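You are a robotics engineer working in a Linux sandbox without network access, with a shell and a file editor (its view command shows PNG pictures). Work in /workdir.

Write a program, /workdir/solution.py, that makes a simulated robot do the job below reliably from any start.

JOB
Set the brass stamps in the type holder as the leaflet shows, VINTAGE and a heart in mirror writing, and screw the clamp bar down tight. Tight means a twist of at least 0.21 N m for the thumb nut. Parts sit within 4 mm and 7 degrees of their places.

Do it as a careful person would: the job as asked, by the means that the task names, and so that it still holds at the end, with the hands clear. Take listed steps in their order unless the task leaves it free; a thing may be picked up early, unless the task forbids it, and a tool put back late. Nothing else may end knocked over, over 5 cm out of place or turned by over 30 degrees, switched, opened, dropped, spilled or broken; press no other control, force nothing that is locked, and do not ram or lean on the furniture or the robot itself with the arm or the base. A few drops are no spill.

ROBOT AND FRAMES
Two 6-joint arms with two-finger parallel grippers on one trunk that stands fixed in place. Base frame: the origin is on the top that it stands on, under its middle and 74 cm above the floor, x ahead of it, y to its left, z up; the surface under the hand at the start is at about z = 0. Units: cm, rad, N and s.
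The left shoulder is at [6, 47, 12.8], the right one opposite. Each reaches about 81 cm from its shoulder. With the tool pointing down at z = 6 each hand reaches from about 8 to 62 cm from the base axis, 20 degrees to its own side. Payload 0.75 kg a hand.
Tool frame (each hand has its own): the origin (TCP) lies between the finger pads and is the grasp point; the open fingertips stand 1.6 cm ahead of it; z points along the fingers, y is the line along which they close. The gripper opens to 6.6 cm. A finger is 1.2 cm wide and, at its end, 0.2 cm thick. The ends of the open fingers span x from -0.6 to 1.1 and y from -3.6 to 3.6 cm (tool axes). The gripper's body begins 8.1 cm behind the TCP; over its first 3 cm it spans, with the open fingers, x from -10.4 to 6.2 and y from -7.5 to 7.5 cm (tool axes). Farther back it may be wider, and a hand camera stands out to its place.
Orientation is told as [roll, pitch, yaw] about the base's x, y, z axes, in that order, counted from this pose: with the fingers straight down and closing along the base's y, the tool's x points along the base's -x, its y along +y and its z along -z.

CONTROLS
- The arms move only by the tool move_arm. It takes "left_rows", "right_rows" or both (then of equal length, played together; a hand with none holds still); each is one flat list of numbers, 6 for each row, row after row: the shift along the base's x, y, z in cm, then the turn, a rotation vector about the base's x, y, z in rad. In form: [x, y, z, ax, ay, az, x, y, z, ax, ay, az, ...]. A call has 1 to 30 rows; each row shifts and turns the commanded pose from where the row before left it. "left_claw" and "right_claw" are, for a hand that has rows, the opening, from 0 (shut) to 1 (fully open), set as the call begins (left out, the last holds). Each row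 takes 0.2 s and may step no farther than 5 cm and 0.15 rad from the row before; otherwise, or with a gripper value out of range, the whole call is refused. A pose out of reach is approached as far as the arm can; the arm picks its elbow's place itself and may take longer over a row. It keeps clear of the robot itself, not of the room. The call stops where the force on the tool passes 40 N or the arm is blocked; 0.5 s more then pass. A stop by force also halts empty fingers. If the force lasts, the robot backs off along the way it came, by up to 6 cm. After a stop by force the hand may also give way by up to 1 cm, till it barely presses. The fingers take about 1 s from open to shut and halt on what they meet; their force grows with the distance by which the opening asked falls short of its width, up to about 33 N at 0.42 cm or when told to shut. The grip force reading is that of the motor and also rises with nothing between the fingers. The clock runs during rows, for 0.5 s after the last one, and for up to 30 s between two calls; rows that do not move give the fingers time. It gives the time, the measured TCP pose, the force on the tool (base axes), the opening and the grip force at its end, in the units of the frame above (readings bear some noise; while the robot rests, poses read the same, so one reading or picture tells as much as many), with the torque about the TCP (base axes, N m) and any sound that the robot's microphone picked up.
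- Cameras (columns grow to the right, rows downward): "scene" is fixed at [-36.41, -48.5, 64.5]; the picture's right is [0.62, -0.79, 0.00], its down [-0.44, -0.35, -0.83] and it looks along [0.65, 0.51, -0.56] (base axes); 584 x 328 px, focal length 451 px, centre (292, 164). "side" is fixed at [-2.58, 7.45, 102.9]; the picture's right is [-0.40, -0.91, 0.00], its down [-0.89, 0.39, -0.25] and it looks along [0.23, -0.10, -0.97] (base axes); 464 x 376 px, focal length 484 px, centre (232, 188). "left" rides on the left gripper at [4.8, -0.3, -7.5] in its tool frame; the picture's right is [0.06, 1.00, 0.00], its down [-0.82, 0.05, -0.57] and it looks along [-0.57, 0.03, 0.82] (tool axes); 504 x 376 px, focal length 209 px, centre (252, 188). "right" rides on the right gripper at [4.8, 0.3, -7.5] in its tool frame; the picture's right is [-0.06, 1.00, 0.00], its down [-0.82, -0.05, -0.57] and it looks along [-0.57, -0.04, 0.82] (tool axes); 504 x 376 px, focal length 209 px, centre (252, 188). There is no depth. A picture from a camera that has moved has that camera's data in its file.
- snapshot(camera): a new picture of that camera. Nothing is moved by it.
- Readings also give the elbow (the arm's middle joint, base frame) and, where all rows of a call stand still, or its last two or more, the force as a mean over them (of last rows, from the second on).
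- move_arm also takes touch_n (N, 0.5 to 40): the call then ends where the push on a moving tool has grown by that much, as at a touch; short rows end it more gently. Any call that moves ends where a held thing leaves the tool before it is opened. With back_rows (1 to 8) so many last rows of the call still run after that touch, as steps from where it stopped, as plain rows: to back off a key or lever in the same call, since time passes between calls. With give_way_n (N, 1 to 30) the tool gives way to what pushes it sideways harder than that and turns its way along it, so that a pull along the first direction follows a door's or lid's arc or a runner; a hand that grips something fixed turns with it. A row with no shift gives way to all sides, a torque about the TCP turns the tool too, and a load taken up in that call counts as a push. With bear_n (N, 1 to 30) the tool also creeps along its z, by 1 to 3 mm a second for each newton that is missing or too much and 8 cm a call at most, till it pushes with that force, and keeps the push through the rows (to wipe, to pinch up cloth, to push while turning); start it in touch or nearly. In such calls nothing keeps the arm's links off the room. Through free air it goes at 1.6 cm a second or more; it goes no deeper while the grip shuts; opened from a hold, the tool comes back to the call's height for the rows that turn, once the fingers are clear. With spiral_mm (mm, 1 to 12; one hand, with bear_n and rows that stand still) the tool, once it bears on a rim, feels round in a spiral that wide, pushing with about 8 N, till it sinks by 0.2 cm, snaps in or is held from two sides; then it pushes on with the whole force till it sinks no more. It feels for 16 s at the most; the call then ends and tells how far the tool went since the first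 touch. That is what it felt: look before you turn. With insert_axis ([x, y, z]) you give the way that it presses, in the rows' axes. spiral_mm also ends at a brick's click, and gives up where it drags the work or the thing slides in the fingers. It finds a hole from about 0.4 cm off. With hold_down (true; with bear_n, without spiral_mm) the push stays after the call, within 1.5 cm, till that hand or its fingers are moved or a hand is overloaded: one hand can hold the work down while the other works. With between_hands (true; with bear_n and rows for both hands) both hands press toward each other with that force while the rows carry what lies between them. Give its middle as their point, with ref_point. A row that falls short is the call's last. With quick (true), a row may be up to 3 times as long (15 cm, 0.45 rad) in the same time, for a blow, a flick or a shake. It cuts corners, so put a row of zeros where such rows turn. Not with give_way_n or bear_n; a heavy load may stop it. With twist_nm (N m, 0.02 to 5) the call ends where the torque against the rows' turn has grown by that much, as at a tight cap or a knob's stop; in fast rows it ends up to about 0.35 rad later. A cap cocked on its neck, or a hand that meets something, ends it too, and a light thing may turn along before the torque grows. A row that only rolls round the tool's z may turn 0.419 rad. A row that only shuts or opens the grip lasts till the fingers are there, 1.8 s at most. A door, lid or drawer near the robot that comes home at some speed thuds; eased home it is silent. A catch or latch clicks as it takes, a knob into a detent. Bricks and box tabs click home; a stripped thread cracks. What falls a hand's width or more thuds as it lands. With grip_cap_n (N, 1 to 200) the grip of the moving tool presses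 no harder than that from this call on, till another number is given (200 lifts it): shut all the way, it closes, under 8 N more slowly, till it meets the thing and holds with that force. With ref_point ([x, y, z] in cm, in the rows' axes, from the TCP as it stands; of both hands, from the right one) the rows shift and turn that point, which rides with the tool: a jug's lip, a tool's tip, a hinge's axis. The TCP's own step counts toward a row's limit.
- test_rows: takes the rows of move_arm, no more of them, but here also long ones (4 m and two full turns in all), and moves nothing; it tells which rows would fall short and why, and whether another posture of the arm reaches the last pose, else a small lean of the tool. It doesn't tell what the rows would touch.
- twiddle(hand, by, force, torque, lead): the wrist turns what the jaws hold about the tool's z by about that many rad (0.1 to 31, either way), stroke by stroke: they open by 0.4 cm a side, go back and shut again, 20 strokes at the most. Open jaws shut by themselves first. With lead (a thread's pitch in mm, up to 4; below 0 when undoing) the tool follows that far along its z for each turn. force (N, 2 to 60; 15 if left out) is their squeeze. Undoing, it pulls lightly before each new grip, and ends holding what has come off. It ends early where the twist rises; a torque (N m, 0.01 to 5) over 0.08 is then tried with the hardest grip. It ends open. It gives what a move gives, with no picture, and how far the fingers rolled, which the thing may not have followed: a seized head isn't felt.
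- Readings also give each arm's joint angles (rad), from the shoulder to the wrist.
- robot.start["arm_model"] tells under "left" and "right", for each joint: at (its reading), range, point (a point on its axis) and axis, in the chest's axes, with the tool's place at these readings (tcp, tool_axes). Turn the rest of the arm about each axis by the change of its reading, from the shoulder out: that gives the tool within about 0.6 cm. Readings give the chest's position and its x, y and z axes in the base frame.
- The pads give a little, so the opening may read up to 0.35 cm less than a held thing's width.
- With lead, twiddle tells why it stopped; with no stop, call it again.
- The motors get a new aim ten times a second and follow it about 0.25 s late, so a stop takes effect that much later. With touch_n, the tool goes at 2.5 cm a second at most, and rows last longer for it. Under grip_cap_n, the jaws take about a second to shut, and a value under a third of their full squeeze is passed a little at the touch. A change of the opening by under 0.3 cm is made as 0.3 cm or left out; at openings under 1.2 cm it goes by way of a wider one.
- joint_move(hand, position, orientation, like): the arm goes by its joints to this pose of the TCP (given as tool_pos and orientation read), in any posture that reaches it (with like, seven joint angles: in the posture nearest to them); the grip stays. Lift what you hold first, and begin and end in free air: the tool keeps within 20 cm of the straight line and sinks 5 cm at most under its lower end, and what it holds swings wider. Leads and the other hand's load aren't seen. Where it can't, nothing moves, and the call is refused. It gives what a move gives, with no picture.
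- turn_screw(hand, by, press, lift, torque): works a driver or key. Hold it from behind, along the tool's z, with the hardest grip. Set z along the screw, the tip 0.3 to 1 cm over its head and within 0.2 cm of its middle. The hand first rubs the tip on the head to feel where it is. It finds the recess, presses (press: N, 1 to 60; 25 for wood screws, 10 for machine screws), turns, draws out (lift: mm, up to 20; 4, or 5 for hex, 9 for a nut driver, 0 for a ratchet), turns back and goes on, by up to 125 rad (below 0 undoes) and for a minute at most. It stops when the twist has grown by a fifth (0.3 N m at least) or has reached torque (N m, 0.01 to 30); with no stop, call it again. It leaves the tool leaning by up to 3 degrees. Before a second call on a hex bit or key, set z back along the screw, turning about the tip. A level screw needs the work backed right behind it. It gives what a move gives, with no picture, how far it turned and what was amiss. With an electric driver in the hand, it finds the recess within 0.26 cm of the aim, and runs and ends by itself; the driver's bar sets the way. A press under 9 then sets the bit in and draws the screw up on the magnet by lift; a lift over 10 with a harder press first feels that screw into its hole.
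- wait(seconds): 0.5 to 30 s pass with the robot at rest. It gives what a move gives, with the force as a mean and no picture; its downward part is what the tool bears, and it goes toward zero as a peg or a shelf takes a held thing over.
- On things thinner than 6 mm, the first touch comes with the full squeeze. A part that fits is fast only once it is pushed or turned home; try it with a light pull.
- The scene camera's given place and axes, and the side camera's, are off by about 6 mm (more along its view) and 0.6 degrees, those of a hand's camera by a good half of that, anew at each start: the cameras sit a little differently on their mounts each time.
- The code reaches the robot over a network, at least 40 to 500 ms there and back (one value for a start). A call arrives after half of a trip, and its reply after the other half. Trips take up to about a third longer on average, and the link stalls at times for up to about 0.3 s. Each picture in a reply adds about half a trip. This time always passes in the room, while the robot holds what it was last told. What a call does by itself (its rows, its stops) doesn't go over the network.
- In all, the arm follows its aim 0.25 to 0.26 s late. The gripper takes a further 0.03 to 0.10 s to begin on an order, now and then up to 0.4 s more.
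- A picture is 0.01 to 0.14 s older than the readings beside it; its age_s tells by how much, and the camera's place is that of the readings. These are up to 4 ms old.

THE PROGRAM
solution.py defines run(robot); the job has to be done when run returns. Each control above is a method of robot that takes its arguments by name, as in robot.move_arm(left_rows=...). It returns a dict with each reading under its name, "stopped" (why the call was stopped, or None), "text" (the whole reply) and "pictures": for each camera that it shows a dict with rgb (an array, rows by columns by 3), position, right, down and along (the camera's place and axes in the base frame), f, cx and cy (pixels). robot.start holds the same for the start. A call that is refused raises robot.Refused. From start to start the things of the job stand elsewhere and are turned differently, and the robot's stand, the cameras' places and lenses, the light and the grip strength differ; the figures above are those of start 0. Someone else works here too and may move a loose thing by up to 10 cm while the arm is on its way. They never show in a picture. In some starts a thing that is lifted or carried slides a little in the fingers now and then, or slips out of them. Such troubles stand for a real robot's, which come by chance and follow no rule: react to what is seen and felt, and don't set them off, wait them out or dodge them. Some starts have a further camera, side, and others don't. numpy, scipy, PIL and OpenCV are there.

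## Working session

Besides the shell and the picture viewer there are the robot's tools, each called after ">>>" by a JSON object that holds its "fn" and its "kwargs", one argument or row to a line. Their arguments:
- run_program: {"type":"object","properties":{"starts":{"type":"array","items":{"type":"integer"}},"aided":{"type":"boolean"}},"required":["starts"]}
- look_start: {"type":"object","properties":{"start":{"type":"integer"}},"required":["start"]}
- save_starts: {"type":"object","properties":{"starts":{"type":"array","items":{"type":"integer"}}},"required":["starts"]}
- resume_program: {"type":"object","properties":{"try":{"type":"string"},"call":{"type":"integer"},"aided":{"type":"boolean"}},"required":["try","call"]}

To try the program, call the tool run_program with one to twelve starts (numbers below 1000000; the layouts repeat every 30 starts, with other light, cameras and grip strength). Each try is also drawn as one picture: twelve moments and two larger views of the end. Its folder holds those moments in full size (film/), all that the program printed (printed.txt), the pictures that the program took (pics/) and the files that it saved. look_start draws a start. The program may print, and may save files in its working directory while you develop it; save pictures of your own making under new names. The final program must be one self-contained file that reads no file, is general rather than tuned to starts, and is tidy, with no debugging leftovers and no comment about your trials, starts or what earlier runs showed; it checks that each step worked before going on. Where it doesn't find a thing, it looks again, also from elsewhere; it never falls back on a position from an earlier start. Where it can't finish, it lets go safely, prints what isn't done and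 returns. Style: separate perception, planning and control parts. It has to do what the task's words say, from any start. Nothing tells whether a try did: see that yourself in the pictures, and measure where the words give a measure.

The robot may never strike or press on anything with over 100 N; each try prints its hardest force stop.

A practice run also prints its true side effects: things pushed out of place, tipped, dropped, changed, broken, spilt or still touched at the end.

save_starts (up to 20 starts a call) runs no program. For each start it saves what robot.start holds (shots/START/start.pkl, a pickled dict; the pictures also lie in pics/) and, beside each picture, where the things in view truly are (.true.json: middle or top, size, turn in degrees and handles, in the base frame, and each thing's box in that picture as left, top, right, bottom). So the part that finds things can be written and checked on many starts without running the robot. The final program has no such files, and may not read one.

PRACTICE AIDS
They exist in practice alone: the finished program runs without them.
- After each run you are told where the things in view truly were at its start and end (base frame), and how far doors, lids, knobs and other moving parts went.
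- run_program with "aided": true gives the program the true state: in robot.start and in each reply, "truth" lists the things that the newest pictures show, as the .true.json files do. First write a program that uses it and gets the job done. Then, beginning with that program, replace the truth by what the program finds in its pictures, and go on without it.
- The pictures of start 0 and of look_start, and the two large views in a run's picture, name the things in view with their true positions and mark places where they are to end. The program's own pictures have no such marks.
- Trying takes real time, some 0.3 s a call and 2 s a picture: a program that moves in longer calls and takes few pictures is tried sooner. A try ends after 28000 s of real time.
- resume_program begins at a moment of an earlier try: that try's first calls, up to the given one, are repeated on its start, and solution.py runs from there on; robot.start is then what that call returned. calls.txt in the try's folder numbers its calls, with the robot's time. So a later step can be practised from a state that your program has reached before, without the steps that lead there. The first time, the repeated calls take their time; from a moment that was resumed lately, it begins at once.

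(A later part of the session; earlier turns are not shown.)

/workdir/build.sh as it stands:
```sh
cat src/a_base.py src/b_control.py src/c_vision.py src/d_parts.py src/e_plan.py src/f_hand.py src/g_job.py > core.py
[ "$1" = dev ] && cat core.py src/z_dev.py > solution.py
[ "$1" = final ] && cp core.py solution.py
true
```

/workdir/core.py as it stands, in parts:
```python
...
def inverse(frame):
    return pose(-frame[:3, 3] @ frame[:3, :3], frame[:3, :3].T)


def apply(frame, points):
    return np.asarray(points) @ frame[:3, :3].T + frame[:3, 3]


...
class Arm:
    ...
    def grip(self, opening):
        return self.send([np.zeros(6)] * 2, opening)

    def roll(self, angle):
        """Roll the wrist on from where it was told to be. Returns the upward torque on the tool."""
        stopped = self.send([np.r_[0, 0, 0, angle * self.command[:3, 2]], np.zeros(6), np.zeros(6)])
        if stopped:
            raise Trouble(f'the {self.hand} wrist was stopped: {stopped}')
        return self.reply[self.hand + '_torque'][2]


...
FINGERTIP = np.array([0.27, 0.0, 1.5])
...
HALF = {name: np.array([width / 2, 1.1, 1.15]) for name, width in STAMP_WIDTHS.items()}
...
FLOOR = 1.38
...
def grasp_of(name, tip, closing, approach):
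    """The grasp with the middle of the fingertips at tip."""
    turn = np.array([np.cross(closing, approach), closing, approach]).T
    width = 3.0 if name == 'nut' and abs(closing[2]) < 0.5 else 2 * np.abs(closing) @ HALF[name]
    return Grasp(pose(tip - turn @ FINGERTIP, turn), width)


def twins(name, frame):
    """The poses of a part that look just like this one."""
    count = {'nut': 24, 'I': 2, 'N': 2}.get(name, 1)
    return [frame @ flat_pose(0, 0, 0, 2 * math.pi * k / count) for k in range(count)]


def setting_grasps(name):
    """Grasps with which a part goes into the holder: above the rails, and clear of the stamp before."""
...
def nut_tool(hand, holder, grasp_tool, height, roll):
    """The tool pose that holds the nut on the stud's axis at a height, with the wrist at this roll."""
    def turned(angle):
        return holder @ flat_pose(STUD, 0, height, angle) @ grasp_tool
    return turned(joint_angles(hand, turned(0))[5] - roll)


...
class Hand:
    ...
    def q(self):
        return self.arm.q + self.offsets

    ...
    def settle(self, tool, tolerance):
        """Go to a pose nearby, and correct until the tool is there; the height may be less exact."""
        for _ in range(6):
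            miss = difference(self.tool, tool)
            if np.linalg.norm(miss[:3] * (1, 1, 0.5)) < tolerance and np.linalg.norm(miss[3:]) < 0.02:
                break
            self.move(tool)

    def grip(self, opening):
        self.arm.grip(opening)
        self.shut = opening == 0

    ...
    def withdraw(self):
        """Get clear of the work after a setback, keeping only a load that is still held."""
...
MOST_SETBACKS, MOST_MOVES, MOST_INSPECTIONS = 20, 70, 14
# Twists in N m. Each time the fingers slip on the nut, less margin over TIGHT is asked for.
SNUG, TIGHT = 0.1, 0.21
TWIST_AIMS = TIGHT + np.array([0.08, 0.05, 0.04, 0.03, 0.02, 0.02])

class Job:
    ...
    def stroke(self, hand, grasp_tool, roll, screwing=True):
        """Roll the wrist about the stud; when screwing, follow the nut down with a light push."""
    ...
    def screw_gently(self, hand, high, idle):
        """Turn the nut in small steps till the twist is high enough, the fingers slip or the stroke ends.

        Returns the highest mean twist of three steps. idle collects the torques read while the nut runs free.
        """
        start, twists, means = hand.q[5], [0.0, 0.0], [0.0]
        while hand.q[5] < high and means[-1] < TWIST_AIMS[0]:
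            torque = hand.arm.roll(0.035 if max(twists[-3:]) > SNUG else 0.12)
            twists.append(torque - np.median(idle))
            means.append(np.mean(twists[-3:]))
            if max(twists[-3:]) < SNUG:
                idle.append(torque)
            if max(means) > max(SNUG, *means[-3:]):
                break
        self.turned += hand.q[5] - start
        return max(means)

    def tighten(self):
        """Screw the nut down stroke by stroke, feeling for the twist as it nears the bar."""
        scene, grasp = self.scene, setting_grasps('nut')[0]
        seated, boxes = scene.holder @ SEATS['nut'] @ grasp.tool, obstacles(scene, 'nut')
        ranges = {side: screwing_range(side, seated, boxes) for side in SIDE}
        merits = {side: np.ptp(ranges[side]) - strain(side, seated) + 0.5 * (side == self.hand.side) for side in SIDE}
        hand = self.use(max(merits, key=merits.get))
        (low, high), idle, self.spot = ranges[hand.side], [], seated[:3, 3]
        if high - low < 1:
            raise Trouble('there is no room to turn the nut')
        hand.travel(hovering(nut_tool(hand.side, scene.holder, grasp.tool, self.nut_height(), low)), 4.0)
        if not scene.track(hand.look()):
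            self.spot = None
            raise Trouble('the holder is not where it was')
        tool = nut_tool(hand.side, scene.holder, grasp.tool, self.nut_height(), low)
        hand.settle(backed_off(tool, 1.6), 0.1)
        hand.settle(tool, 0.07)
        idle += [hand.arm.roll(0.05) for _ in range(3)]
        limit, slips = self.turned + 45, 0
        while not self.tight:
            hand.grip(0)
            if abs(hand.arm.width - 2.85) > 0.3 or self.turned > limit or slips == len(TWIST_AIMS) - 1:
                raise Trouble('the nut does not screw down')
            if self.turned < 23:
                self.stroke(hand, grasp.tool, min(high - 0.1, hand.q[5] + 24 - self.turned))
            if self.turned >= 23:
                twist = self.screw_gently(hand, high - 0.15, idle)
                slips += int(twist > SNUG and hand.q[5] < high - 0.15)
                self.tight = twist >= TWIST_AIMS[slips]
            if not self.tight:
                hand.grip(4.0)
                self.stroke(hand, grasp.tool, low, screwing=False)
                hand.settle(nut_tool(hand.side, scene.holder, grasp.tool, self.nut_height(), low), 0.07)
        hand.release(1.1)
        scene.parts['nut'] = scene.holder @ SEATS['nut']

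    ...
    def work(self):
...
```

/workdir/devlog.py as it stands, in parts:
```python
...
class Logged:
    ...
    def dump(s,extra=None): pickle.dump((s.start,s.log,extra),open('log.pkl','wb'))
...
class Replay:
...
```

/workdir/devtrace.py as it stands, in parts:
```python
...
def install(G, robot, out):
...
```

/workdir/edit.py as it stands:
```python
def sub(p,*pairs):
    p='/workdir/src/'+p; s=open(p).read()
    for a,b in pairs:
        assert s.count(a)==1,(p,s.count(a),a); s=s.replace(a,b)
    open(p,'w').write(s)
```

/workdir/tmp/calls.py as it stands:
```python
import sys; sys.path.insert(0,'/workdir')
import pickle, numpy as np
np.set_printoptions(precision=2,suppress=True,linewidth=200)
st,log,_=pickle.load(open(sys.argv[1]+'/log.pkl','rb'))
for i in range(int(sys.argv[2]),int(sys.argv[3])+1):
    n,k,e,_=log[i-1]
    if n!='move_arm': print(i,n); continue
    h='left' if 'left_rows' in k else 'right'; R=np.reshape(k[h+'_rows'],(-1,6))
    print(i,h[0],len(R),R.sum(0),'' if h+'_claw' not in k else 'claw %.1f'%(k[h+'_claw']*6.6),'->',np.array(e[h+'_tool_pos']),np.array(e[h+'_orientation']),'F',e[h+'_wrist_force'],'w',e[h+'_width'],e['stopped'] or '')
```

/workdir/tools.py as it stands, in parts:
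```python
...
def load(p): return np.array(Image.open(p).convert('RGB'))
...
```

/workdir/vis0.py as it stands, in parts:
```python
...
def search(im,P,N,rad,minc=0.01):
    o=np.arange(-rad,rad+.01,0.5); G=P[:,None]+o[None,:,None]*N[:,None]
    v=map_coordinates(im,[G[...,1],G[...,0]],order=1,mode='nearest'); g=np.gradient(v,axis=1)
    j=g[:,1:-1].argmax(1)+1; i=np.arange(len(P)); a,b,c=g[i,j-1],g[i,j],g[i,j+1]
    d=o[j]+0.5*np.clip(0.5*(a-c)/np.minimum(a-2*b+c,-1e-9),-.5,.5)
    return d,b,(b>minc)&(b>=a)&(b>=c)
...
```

```bash
cd /workdir && cat > tmp/ed7.py <<'E'
import sys; sys.path.insert(0,'/workdir')
from edit import sub
sub('e_plan.py',('''def twins(name, frame):''','''# For long strokes the nut lies on the wrist's axis. In the middle of the pads it takes more twist.
SPINNING_GRASP, FIRM_GRASP = (grasp_of('nut', (x, 0, -0.2), Y, -Z) for x in (-FINGERTIP[0], 0))


def twins(name, frame):'''))
sub('g_job.py',
("TIGHT + np.array([0.08, 0.05, 0.04, 0.03, 0.02, 0.02])","TIGHT + np.array([0.08, 0.08, 0.06, 0.04, 0.03, 0.02, 0.02])"),
("scene, grasp = self.scene, setting_grasps('nut')[0]","scene, grasp = self.scene, SPINNING_GRASP"),
("""                slips += int(twist > SNUG and hand.q[5] < high - 0.15)
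""","""                if twist > SNUG and hand.q[5] < high - 0.15:
                    slips, grasp, high = slips + 1, FIRM_GRASP, low + 1
"""),
("""        self.turned += hand.q[5] - start
        return max(means)
""","""        self.turned += hand.q[5] - start
        # Fingertips that have sunk to the bar may have felt that rather than the nut.
        above_bar = apply(inverse(self.scene.holder) @ hand.tool, FINGERTIP)[2] - FLOOR - 2 * HALF['bar'][2]
        return max(means) if above_bar > 0.05 else 0.0
"""))
E
./py tmp/ed7.py && sh build.sh && awk 'length>120{print FILENAME": "FNR}' core.py
cat > tmp/resume_tail.py <<'E'


def run(robot):
    import sys, traceback, importlib.util; sys.path.insert(0, '/workdir')
    import devlog, devtrace, pickle
    robot = devlog.Logged(robot); out = open('trace.txt', 'w')
    class U(pickle.Unpickler):
        def find_class(s, m, n): return globals()[n] if m == 'old' else super().find_class(m, n)
    job = U(open('/workdir/tmp/job.pkl', 'rb')).load()
    for h in job.hands.values(): h.robot = h.arm.robot = robot
    devtrace.install(globals(), robot, out)
    try:
        job.hand.withdraw(); job.tighten(); print(job.tight)
    except Exception:
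        print(traceback.format_exc()[-900:])
    finally:
        robot.dump(); out.close()
E
cat > tmp/jobat.py <<'E'
import sys,importlib.util,pickle; sys.path.insert(0,'/workdir')
import devlog
folder,stop=sys.argv[1],int(sys.argv[2])
spec=importlib.util.spec_from_file_location('old',folder+'/solution.py'); old=importlib.util.module_from_spec(spec); sys.modules['old']=old; spec.loader.exec_module(old)
job=old.Job(devlog.Replay(folder,stop))
try: job.work()
except devlog.End as e: print(e)
for h in job.hands.values(): h.robot=h.arm.robot=None
print(job.turned); pickle.dump(job,open('/workdir/tmp/job.pkl','wb'))
E
./py tmp/jobat.py runs/022_start222 507 && cat core.py tmp/resume_tail.py > solution.py;  ./py tmp/calls.py runs/022_start222 506 508
```

```text
Setback: G is not where it was
end
26.87095041115967
506 l 3 [ 0.    0.    0.    0.    0.   -0.12]  -> [22.32 14.5   5.3 ] [-0.02  0.01  2.5 ] F [-1.3, -1.1, 3.2] w 2.9 
507 l 2 [0. 0. 0. 0. 0. 0.] claw 4.0 -> [22.35 14.58  5.23] [-0.02  0.01  2.5 ] F [0.0, -0.7, 2.5] w 4.0 
508 l 30 [-0.02 -0.76  1.17 -0.15  0.07  3.73]  -> [22.17 14.05  5.62] [ 0.   -0.02 -0.07] F [1.5, -2.4, -1.7] w 4.0 
```

>>> {"fn": "resume_program", "kwargs": {
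  "try": "022_start222",
  "call": 507,
  "aided": true
}}

```text
start 222: the program ran to its end; ended at 1206 s after 66 calls; force stops 0; side effects: none; picture: runs/027_start222/film.png
truly, at the start (base frame, cm): type holder middle [21.7, 9.1, 2.6], turned -95.0 degrees; letter v stamp middle [41.1, -15.9, 2.3], turned -164.0 degrees; letter i stamp middle [14.2, -22.3, 1.2], turned 177.0 degrees; letter n stamp middle [28.8, -26.6, 2.3], turned -148.0 degrees; letter t stamp middle [32.6, -9.8, 2.3], turned -18.0 degrees; letter a stamp middle [15.5, -27.7, 2.3], turned 95.0 degrees; letter g stamp middle [35.8, -21.1, 2.3], turned 68.0 degrees; letter e stamp middle [21.5, -36.0, 0.8], turned 169.0 degrees; heart stamp middle [40.6, -8.6, 2.3], turned 164.0 degrees; blue clamp bar middle [37.0, 19.5, 1.6], turned -86.0 degrees; thumb nut middle [29.9, 25.9, 1.7], turned 171.0 degrees; letter h stamp middle [37.5, 9.0, 2.3], turned -90.0 degrees; letter l stamp middle [37.5, -14.5, 2.3], turned -94.0 degrees; type board middle [29.0, -3.0, 0.6], turned -90.0 degrees; leaflet middle [53.5, -3.0, 13.3], turned -90.0 degrees
truly, at the end (base frame, cm): type holder middle [21.7, 9.0, 2.6], turned -95.0 degrees; letter v stamp middle [20.5, -4.9, 3.7], turned -95.0 degrees; letter i stamp middle [20.6, -3.3, 3.7], turned 85.0 degrees; letter n stamp middle [20.7, -1.8, 3.7], turned -95.0 degrees; letter t stamp middle [20.9, 0.0, 3.7], turned -95.0 degrees; letter a stamp middle [21.1, 1.9, 3.7], turned -95.0 degrees; letter g stamp middle [21.2, 4.1, 3.7], turned -95.0 degrees; letter e stamp middle [21.5, 6.0, 3.7], turned -95.0 degrees; heart stamp middle [21.6, 8.1, 3.7], turned -95.0 degrees; blue clamp bar middle [22.1, 13.0,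 3.0], turned -95.0 degrees; thumb nut middle [22.2, 14.5, 4.1], turned 40.0 degrees; letter h stamp middle [37.5, 9.0, 2.3], turned -90.0 degrees; type board middle [29.0, -3.0, 0.6], turned -90.0 degrees; letter l stamp middle [37.5, -14.5, 2.3], turned -94.0 degrees; leaflet middle [53.5, -3.0, 13.3], turned -90.0 degrees
[66] True
```

```bash
cd /workdir && cat runs/027_start222/trace.txt | cut -c1-330; ./py tmp/calls.py runs/027_start222 30 66
```

```text
  52    gently 30.3 0.220 idle 0.07 [0.02 0.04 0.01 0.01 0.05 0.08 0.04 0.07 0.06 0.05 0.09 0.08 0.06 0.09 0.08 0.09 0.12 0.07 0.07 0.06 0.08 0.1  0.1  0.05 0.07 0.05 0.1  0.14 0.21 0.25 0.26 0.29 0.3  0.28 0.23 0.28 0.3 ] [-5.71  0.04  4.44]
  64    gently 30.5 0.293 idle 0.07 [0.25 0.27 0.33 0.39 0.37] [-5.72 -0.03  4.32]
  66 !!!! True
30 l 3 [ 0.    0.    0.    0.   -0.   -0.12]  -> [22.11 14.53  5.51] [ 0.01 -0.01  0.03] F [-1.2, 2.5, -0.1] w 2.84 
31 l 3 [ 0.    0.    0.    0.   -0.   -0.12]  -> [22.11 14.55  5.51] [ 0.01 -0.01 -0.09] F [-0.7, 1.2, -0.4] w 2.84 
32 l 3 [ 0.    0.    0.    0.   -0.   -0.12]  -> [22.15 14.57  5.51] [ 0.02 -0.01 -0.21] F [-1.0, 2.9, -0.7] w 2.84 
33 l 3 [ 0.    0.    0.    0.   -0.   -0.12]  -> [22.15 14.59  5.51] [ 0.02 -0.01 -0.33] F [-1.4, 3.9, -0.5] w 2.84 
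34 l 3 [ 0.    0.    0.    0.   -0.   -0.12]  -> [22.16 14.61  5.51] [ 0.02 -0.   -0.44] F [-1.4, 4.3, -0.1] w 2.84 
35 l 3 [ 0.    0.    0.    0.   -0.   -0.12]  -> [22.16 14.63  5.5 ] [ 0.02  0.   -0.56] F [-1.4, 2.7, -2.5] w 2.84 
36 l 3 [ 0.    0.    0.    0.   -0.   -0.12]  -> [22.18 14.65  5.5 ] [ 0.02  0.   -0.69] F [-0.9, 2.0, -0.2] w 2.84 
37 l 3 [ 0.    0.    0.    0.   -0.   -0.12]  -> [22.19 14.67  5.5 ] [ 0.02  0.01 -0.8 ] F [-1.0, 3.8, 0.0] w 2.84 
38 l 3 [ 0.    0.    0.    0.   -0.   -0.12]  -> [22.21 14.68  5.5 ] [ 0.02  0.01 -0.92] F [-0.5, 1.9, 0.0] w 2.84 
39 l 3 [ 0.    0.    0.    0.   -0.   -0.12]  -> [22.23 14.7   5.49] [ 0.02  0.01 -1.05] F [-1.3, 4.2, -0.3] w 2.84 
40 l 3 [ 0.    0.    0.    0.   -0.   -0.12]  -> [22.25 14.71  5.49] [ 0.02  0.01 -1.16] F [-0.5, 3.3, 0.4] w 2.84 
41 l 3 [ 0.    0.    0.    0.   -0.   -0.12]  -> [22.27 14.71  5.49] [ 0.02  0.02 -1.28] F [-1.3, 3.6, 0.4] w 2.84 
42 l 3 [ 0.    0.    0.    0.   -0.   -0.12]  -> [22.27 14.73  5.5 ] [ 0.02  0.02 -1.4 ] F [-0.9, 2.8, 0.3] w 2.84 
43 l 3 [ 0.    0.    0.    0.   -0.   -0.12]  -> [22.3  14.73  5.5 ] [ 0.01  0.02 -1.53] F [-0.5, 4.5, -0.8] w 2.84 
44 l 3 [ 0.    0.    0.    0.   -0.   -0.12]  -> [22.3  14.72  5.52] [ 0.01  0.02 -1.63] F [-0.7, 2.9, -0.6] w 2.84 
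45 l 3 [ 0.    0.    0.    0.   -0.   -0.03]  -> [22.31 14.71  5.53] [ 0.01  0.02 -1.67] F [-1.6, 3.5, 0.3] w 2.84 
46 l 3 [ 0.    0.    0.    0.   -0.   -0.03]  -> [22.31 14.72  5.54] [ 0.01  0.02 -1.7 ] F [-1.2, 4.3, -0.9] w 2.84 
47 l 3 [ 0.    0.    0.    0.   -0.   -0.03]  -> [22.32 14.71  5.54] [ 0.01  0.02 -1.74] F [0.0, 4.3, 0.2] w 2.84 
48 l 3 [ 0.    0.    0.    0.   -0.   -0.03]  -> [22.35 14.73  5.55] [ 0.01  0.03 -1.77] F [-0.2, 3.5, -0.8] w 2.84 
49 l 3 [ 0.    0.    0.    0.   -0.   -0.03]  -> [22.35 14.7   5.55] [ 0.01  0.03 -1.8 ] F [-0.7, 3.5, -0.3] w 2.88 
50 l 3 [ 0.    0.    0.    0.   -0.   -0.03]  -> [22.37 14.73  5.55] [ 0.    0.03 -1.85] F [-1.0, 3.9, 0.1] w 2.88 
51 l 3 [ 0.    0.    0.    0.   -0.   -0.03]  -> [22.39 14.73  5.56] [ 0.01  0.03 -1.88] F [-0.8, 3.6, 0.4] w 2.88 
52 l 3 [ 0.    0.    0.    0.   -0.   -0.03]  -> [22.4  14.72  5.55] [ 0.    0.03 -1.91] F [0.0, 4.3, 0.3] w 2.9 
53 l 2 [0. 0. 0. 0. 0. 0.] claw 4.0 -> [22.38 14.44  5.55] [ 0.01  0.02 -1.92] F [-0.1, -0.5, -0.3] w 4.0 
54 l 30 [-0.1   0.69 -0.15 -0.09  0.03  3.55]  -> [22.28 14.88  5.38] [-0.02 -0.01  1.62] F [2.2, -4.8, -2.3] w 4.0 
55 l 3 [ 0.43 -0.34  0.09 -0.01 -0.   -0.  ]  -> [22.33 14.68  5.47] [-0.02 -0.01  1.62] F [-0.2, -0.8, -0.8] w 4.0 
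56 l 3 [-0.21  0.56 -0.43  0.02  0.01 -0.01]  -> [22.28 14.88  5.39] [-0.02 -0.01  1.61] F [0.9, -1.9, 0.1] w 4.0 
57 l 3 [-0.01 -0.32  0.19 -0.01 -0.    0.  ]  -> [22.3  14.92  5.34] [-0.02 -0.01  1.61] F [-0.9, 1.8, -0.7] w 4.0 
58 l 3 [-0.02 -0.35  0.19 -0.01 -0.   -0.01]  -> [22.29 14.75  5.43] [-0.02 -0.01  1.61] F [-0.7, 2.2, -1.4] w 4.0 
59 l 2 [0. 0. 0. 0. 0. 0.] claw 0.0 -> [22.27 14.72  5.42] [-0.02 -0.01  1.61] F [0.2, 2.3, -0.5] w 2.88 
60 l 3 [ 0.    0.    0.    0.   -0.   -0.12]  -> [22.29 14.71  5.42] [-0.02 -0.01  1.49] F [-0.4, 0.7, -0.5] w 2.84 
61 l 3 [ 0.    0.    0.    0.   -0.   -0.03]  -> [22.3  14.72  5.43] [-0.02 -0.01  1.46] F [-0.1, 0.8, -0.8] w 2.84 
62 l 3 [ 0.    0.    0.    0.   -0.   -0.03]  -> [22.3  14.71  5.43] [-0.02 -0.01  1.44] F [0.2, -0.5, 0.0] w 2.84 
63 l 3 [ 0.    0.    0.    0.   -0.   -0.03]  -> [22.31 14.72  5.43] [-0.02 -0.01  1.39] F [0.7, 0.2, 0.4] w 2.86 
64 l 3 [ 0.    0.    0.    0.   -0.   -0.03]  -> [22.32 14.73  5.43] [-0.02 -0.01  1.36] F [1.1, -0.1, 0.2] w 2.88 
65 l 2 [0. 0. 0. 0. 0. 0.] claw 4.0 -> [22.31 14.75  5.43] [-0.02 -0.01  1.35] F [0.0, 0.6, -1.8] w 3.96 
66 l 4 [ 0.12  0.25  5.42 -0.01 -0.01  0.01]  -> [22.3  14.76 10.45] [-0.02 -0.01  1.35] F [0.6, 0.0, -2.4] w 3.96 
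```

```bash
cd /workdir && cat > tmp/resume_tail2.py <<'E'


def run(robot):
    import sys, traceback, importlib.util; sys.path.insert(0, '/workdir')
    import devlog, devtrace, pickle
    robot = devlog.Logged(robot); out = open('trace.txt', 'w')
    class U(pickle.Unpickler):
        def find_class(s, m, n): return globals()[n] if m == 'old' else super().find_class(m, n)
    job = U(open('/workdir/tmp/job.pkl', 'rb')).load()
    for h in job.hands.values(): h.robot = h.arm.robot = robot
    hand=job.hand; h=hand.side
    def yaw():
        t={t['name']:t for t in robot.snapshot(camera=h)['truth']}
        return int(t['thumb nut']['yaw']-t['type holder']['yaw']-95)
    def regrip(roll=-2.3):
        hand.grip(4.0); job.stroke(hand,FIRM_GRASP.tool,roll,screwing=False)
        hand.settle(nut_tool(h,job.scene.holder,FIRM_GRASP.tool,2.98,roll),0.07); hand.grip(0)
    def steps(a,n):
        o=[]; q=hand.q[5]
        for k in range(n):
            T=hand.arm.roll(a); y=yaw(); T2=np.mean([robot.log[-1][2][h+'_torque'][2] if h+'_torque' in robot.log[-1][2] else T,T])
            o.append('%d:%.2f(%.0f)'%(y,T2,np.degrees(hand.q[5]-q)))
        print(' '.join(o))
    try:
        regrip(-2.7); [hand.arm.roll(0.12) for k in range(22)]
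        regrip(); steps(0.05,12)
        regrip(); steps(0.035,14)
        regrip(); steps(0.035,12)
        regrip(); steps(-0.035,14)
        regrip(); steps(0.035,16)
        regrip(); steps(0.035,12)
        regrip(); steps(-0.035,14)
    except Exception:
        print(traceback.format_exc()[-900:])
    finally:
        robot.dump(); out.close()
E
cat core.py tmp/resume_tail2.py > solution.py
```

```text
(no output)
```

>>> {"fn": "resume_program", "kwargs": {
  "try": "022_start222",
  "call": 507,
  "aided": true
}}

```text
start 222: the program ran to its end; ended at 1423 s after 249 calls; force stops 0; side effects: type nut is still touched; picture: runs/028_start222/film.png
truly, at the start (base frame, cm): type holder middle [21.7, 9.1, 2.6], turned -95.0 degrees; letter v stamp middle [41.1, -15.9, 2.3], turned -164.0 degrees; letter i stamp middle [14.2, -22.3, 1.2], turned 177.0 degrees; letter n stamp middle [28.8, -26.6, 2.3], turned -148.0 degrees; letter t stamp middle [32.6, -9.8, 2.3], turned -18.0 degrees; letter a stamp middle [15.5, -27.7, 2.3], turned 95.0 degrees; letter g stamp middle [35.8, -21.1, 2.3], turned 68.0 degrees; letter e stamp middle [21.5, -36.0, 0.8], turned 169.0 degrees; heart stamp middle [40.6, -8.6, 2.3], turned 164.0 degrees; blue clamp bar middle [37.0, 19.5, 1.6], turned -86.0 degrees; thumb nut middle [29.9, 25.9, 1.7], turned 171.0 degrees; letter h stamp middle [37.5, 9.0, 2.3], turned -90.0 degrees; letter l stamp middle [37.5, -14.5, 2.3], turned -94.0 degrees; type board middle [29.0, -3.0, 0.6], turned -90.0 degrees; leaflet middle [53.5, -3.0, 13.3], turned -90.0 degrees
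truly, at the end (base frame, cm): type holder middle [21.8, 9.2, 2.6], turned -95.0 degrees; letter v stamp middle [20.5, -4.7, 3.7], turned -95.0 degrees; letter i stamp middle [20.7, -3.1, 3.7], turned 85.0 degrees; letter n stamp middle [20.8, -1.6, 3.7], turned -95.0 degrees; letter t stamp middle [21.0, 0.2, 3.7], turned -95.0 degrees; letter a stamp middle [21.1, 2.1, 3.7], turned -95.0 degrees; letter g stamp middle [21.3, 4.3, 3.7], turned -95.0 degrees; letter e stamp middle [21.6, 6.2, 3.7], turned -95.0 degrees; heart stamp middle [21.7, 8.3, 3.7], turned -95.0 degrees; blue clamp bar middle [22.2, 13.2, 3.0], turned -95.0 degrees; thumb nut middle [22.3, 14.7, 4.1], turned 39.0 degrees; letter h stamp middle [37.5, 9.0, 2.3], turned -90.0 degrees; type board middle [29.0, -3.0, 0.6], turned -90.0 degrees; letter l stamp middle [37.5, -14.5, 2.3], turned -95.0 degrees; leaflet middle [53.5, -3.0, 13.3], turned -90.0 degrees
65:0.10(2) 63:0.10(5) 60:0.09(8) 57:0.05(11) 54:0.09(14) 52:0.10(16) 49:0.12(19) 46:0.20(22) 45:0.19(25) 45:0.18(27) 45:0.15(31) 45:0.07(33)
45:0.06(2) 45:0.11(3) 45:0.05(5) 45:0.20(7) 44:0.19(9) 43:0.27(11) 42:0.36(13) 41:0.36(15) 40:0.37(17) 40:0.31(19) 40:0.37(21) 39:0.29(24) 39:0.36(25) 39:0.32(27)
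39:0.20(1) 39:0.16(4) 39:0.16(6) 39:0.11(8) 39:0.09(10) 39:0.11(12) 39:0.19(13) 39:0.20(16) 39:0.34(18) 39:0.34(19) 39:0.32(21) 39:0.33(23)
39:-0.20(-1) 39:-0.14(-4) 39:-0.14(-6) 39:-0.11(-8) 39:-0.01(-10) 39:0.00(-12) 39:-0.12(-14) 39:-0.21(-16) 39:-0.26(-18) 39:-0.28(-20) 39:-0.30(-22) 39:-0.28(-24) 39:-0.32(-26) 40:-0.22(-28)
39:0.16(2) 39:0.13(4) 39:0.08(6) 39:0.08(8) 39:0.05(10) 39:0.16(11) 39:0.22(14) 39:0.30(15) 39:0.31(17) 39:0.36(19) 39:0.32(21) 39:0.29(23) 39:0.30(25) 39:0.23(27) 39:0.09(29) 39:0.08(32)
39:0.14(2) 39:0.21(3) 39:0.12(6) 39:0.05(8) 39:0.02(10) 39:0.06(12) 39:0.06(14) 39:0.24(15) 39:0.22(17) 39:0.35(19) 38:0.30(21) 38:0.31(23)
38:-0.18(-1) 38:-0.20(-3) 38:-0.22(-5) 38:-0.11(-7) 38:-0.15(-10) 38:-0.05(-12) 38:-0.18(-13) 38:-0.21(-15) 39:-0.30(-17) 39:-0.34(-19) 39:-0.35(-21) 39:-0.25(-23) 39:-0.35(-26) 39:-0.28(-27)
```

```bash
cd /workdir && cat > tmp/ed8.py <<'E'
import sys; sys.path.insert(0,'/workdir')
from edit import sub
sub('g_job.py',
("""# Twists in N m. Each time the fingers slip on the nut, less margin over TIGHT is asked for.""",
 """# Twists in N m. Each time the fingers have slipped on the nut, less margin over TIGHT is asked for."""),
("TIGHT + np.array([0.08, 0.08, 0.06, 0.04, 0.03, 0.02, 0.02])","TIGHT + np.array([0.08, 0.06, 0.04, 0.03, 0.02, 0.02])"),
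("""        start, twists, means = hand.q[5], [0.0, 0.0], [0.0]
        while hand.q[5] < high and means[-1] < TWIST_AIMS[0]:
            torque = hand.arm.roll(0.035 if max(twists[-3:]) > SNUG else 0.12)
            twists.append(torque - np.median(idle))
            means.append(np.mean(twists[-3:]))
            if max(twists[-3:]) < SNUG:
                idle.append(torque)
            if max(means) > max(SNUG, *means[-3:]):
                break
""","""        start, twists, highest = hand.q[5], [0.0, 0.0], 0.0
        while hand.q[5] < high and highest < TWIST_AIMS[0]:
            torque = hand.arm.roll(0.035 if max(twists) > SNUG else 0.12)
            twists.append(torque - np.median(idle))
            highest = max(highest, np.mean(twists[-3:]))
            if max(twists) > SNUG:
                # That is far enough for slipping pads to pass a whole ridge of the knurl.
                high = min(high, hand.q[5] + 0.45)
            else:
                idle.append(torque)
"""),
("return max(means) if above_bar","return highest if above_bar"),
("limit, slips = self.turned + 45, 0","limit, aims = self.turned + 45, list(TWIST_AIMS)"),
("or slips == len(TWIST_AIMS) - 1:","or not aims:"),
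("""                if twist > SNUG and hand.q[5] < high - 0.15:
                    slips, grasp, high = slips + 1, FIRM_GRASP, low + 1
                self.tight = twist >= TWIST_AIMS[slips]
""","""                if twist > SNUG:
                    self.tight = twist >= aims.pop(0)
                    grasp, high = FIRM_GRASP, low + 1
"""))
E
./py tmp/ed8.py && sh build.sh dev && awk 'length>120{print FILENAME": "FNR}' core.py
cat > tmp/g8.py <<'E'
import sys,glob,pickle,collections,re
c=collections.Counter()
for f in sorted(glob.glob(sys.argv[1]+'/log.pkl')):
    for x in pickle.load(open(f,'rb'))[1]:
        for l in x[2].get('text','').split('\n'):
            if re.search('sound|heard|crack|thud|click',l): c[re.sub(r'[\d.]+','#',l)[:100]]+=1
print(c.most_common(12))
E
./py tmp/g8.py 'runs/02*'; rm -rf runs/020_*/pics runs/021_*/pics
```

```text
[]
```

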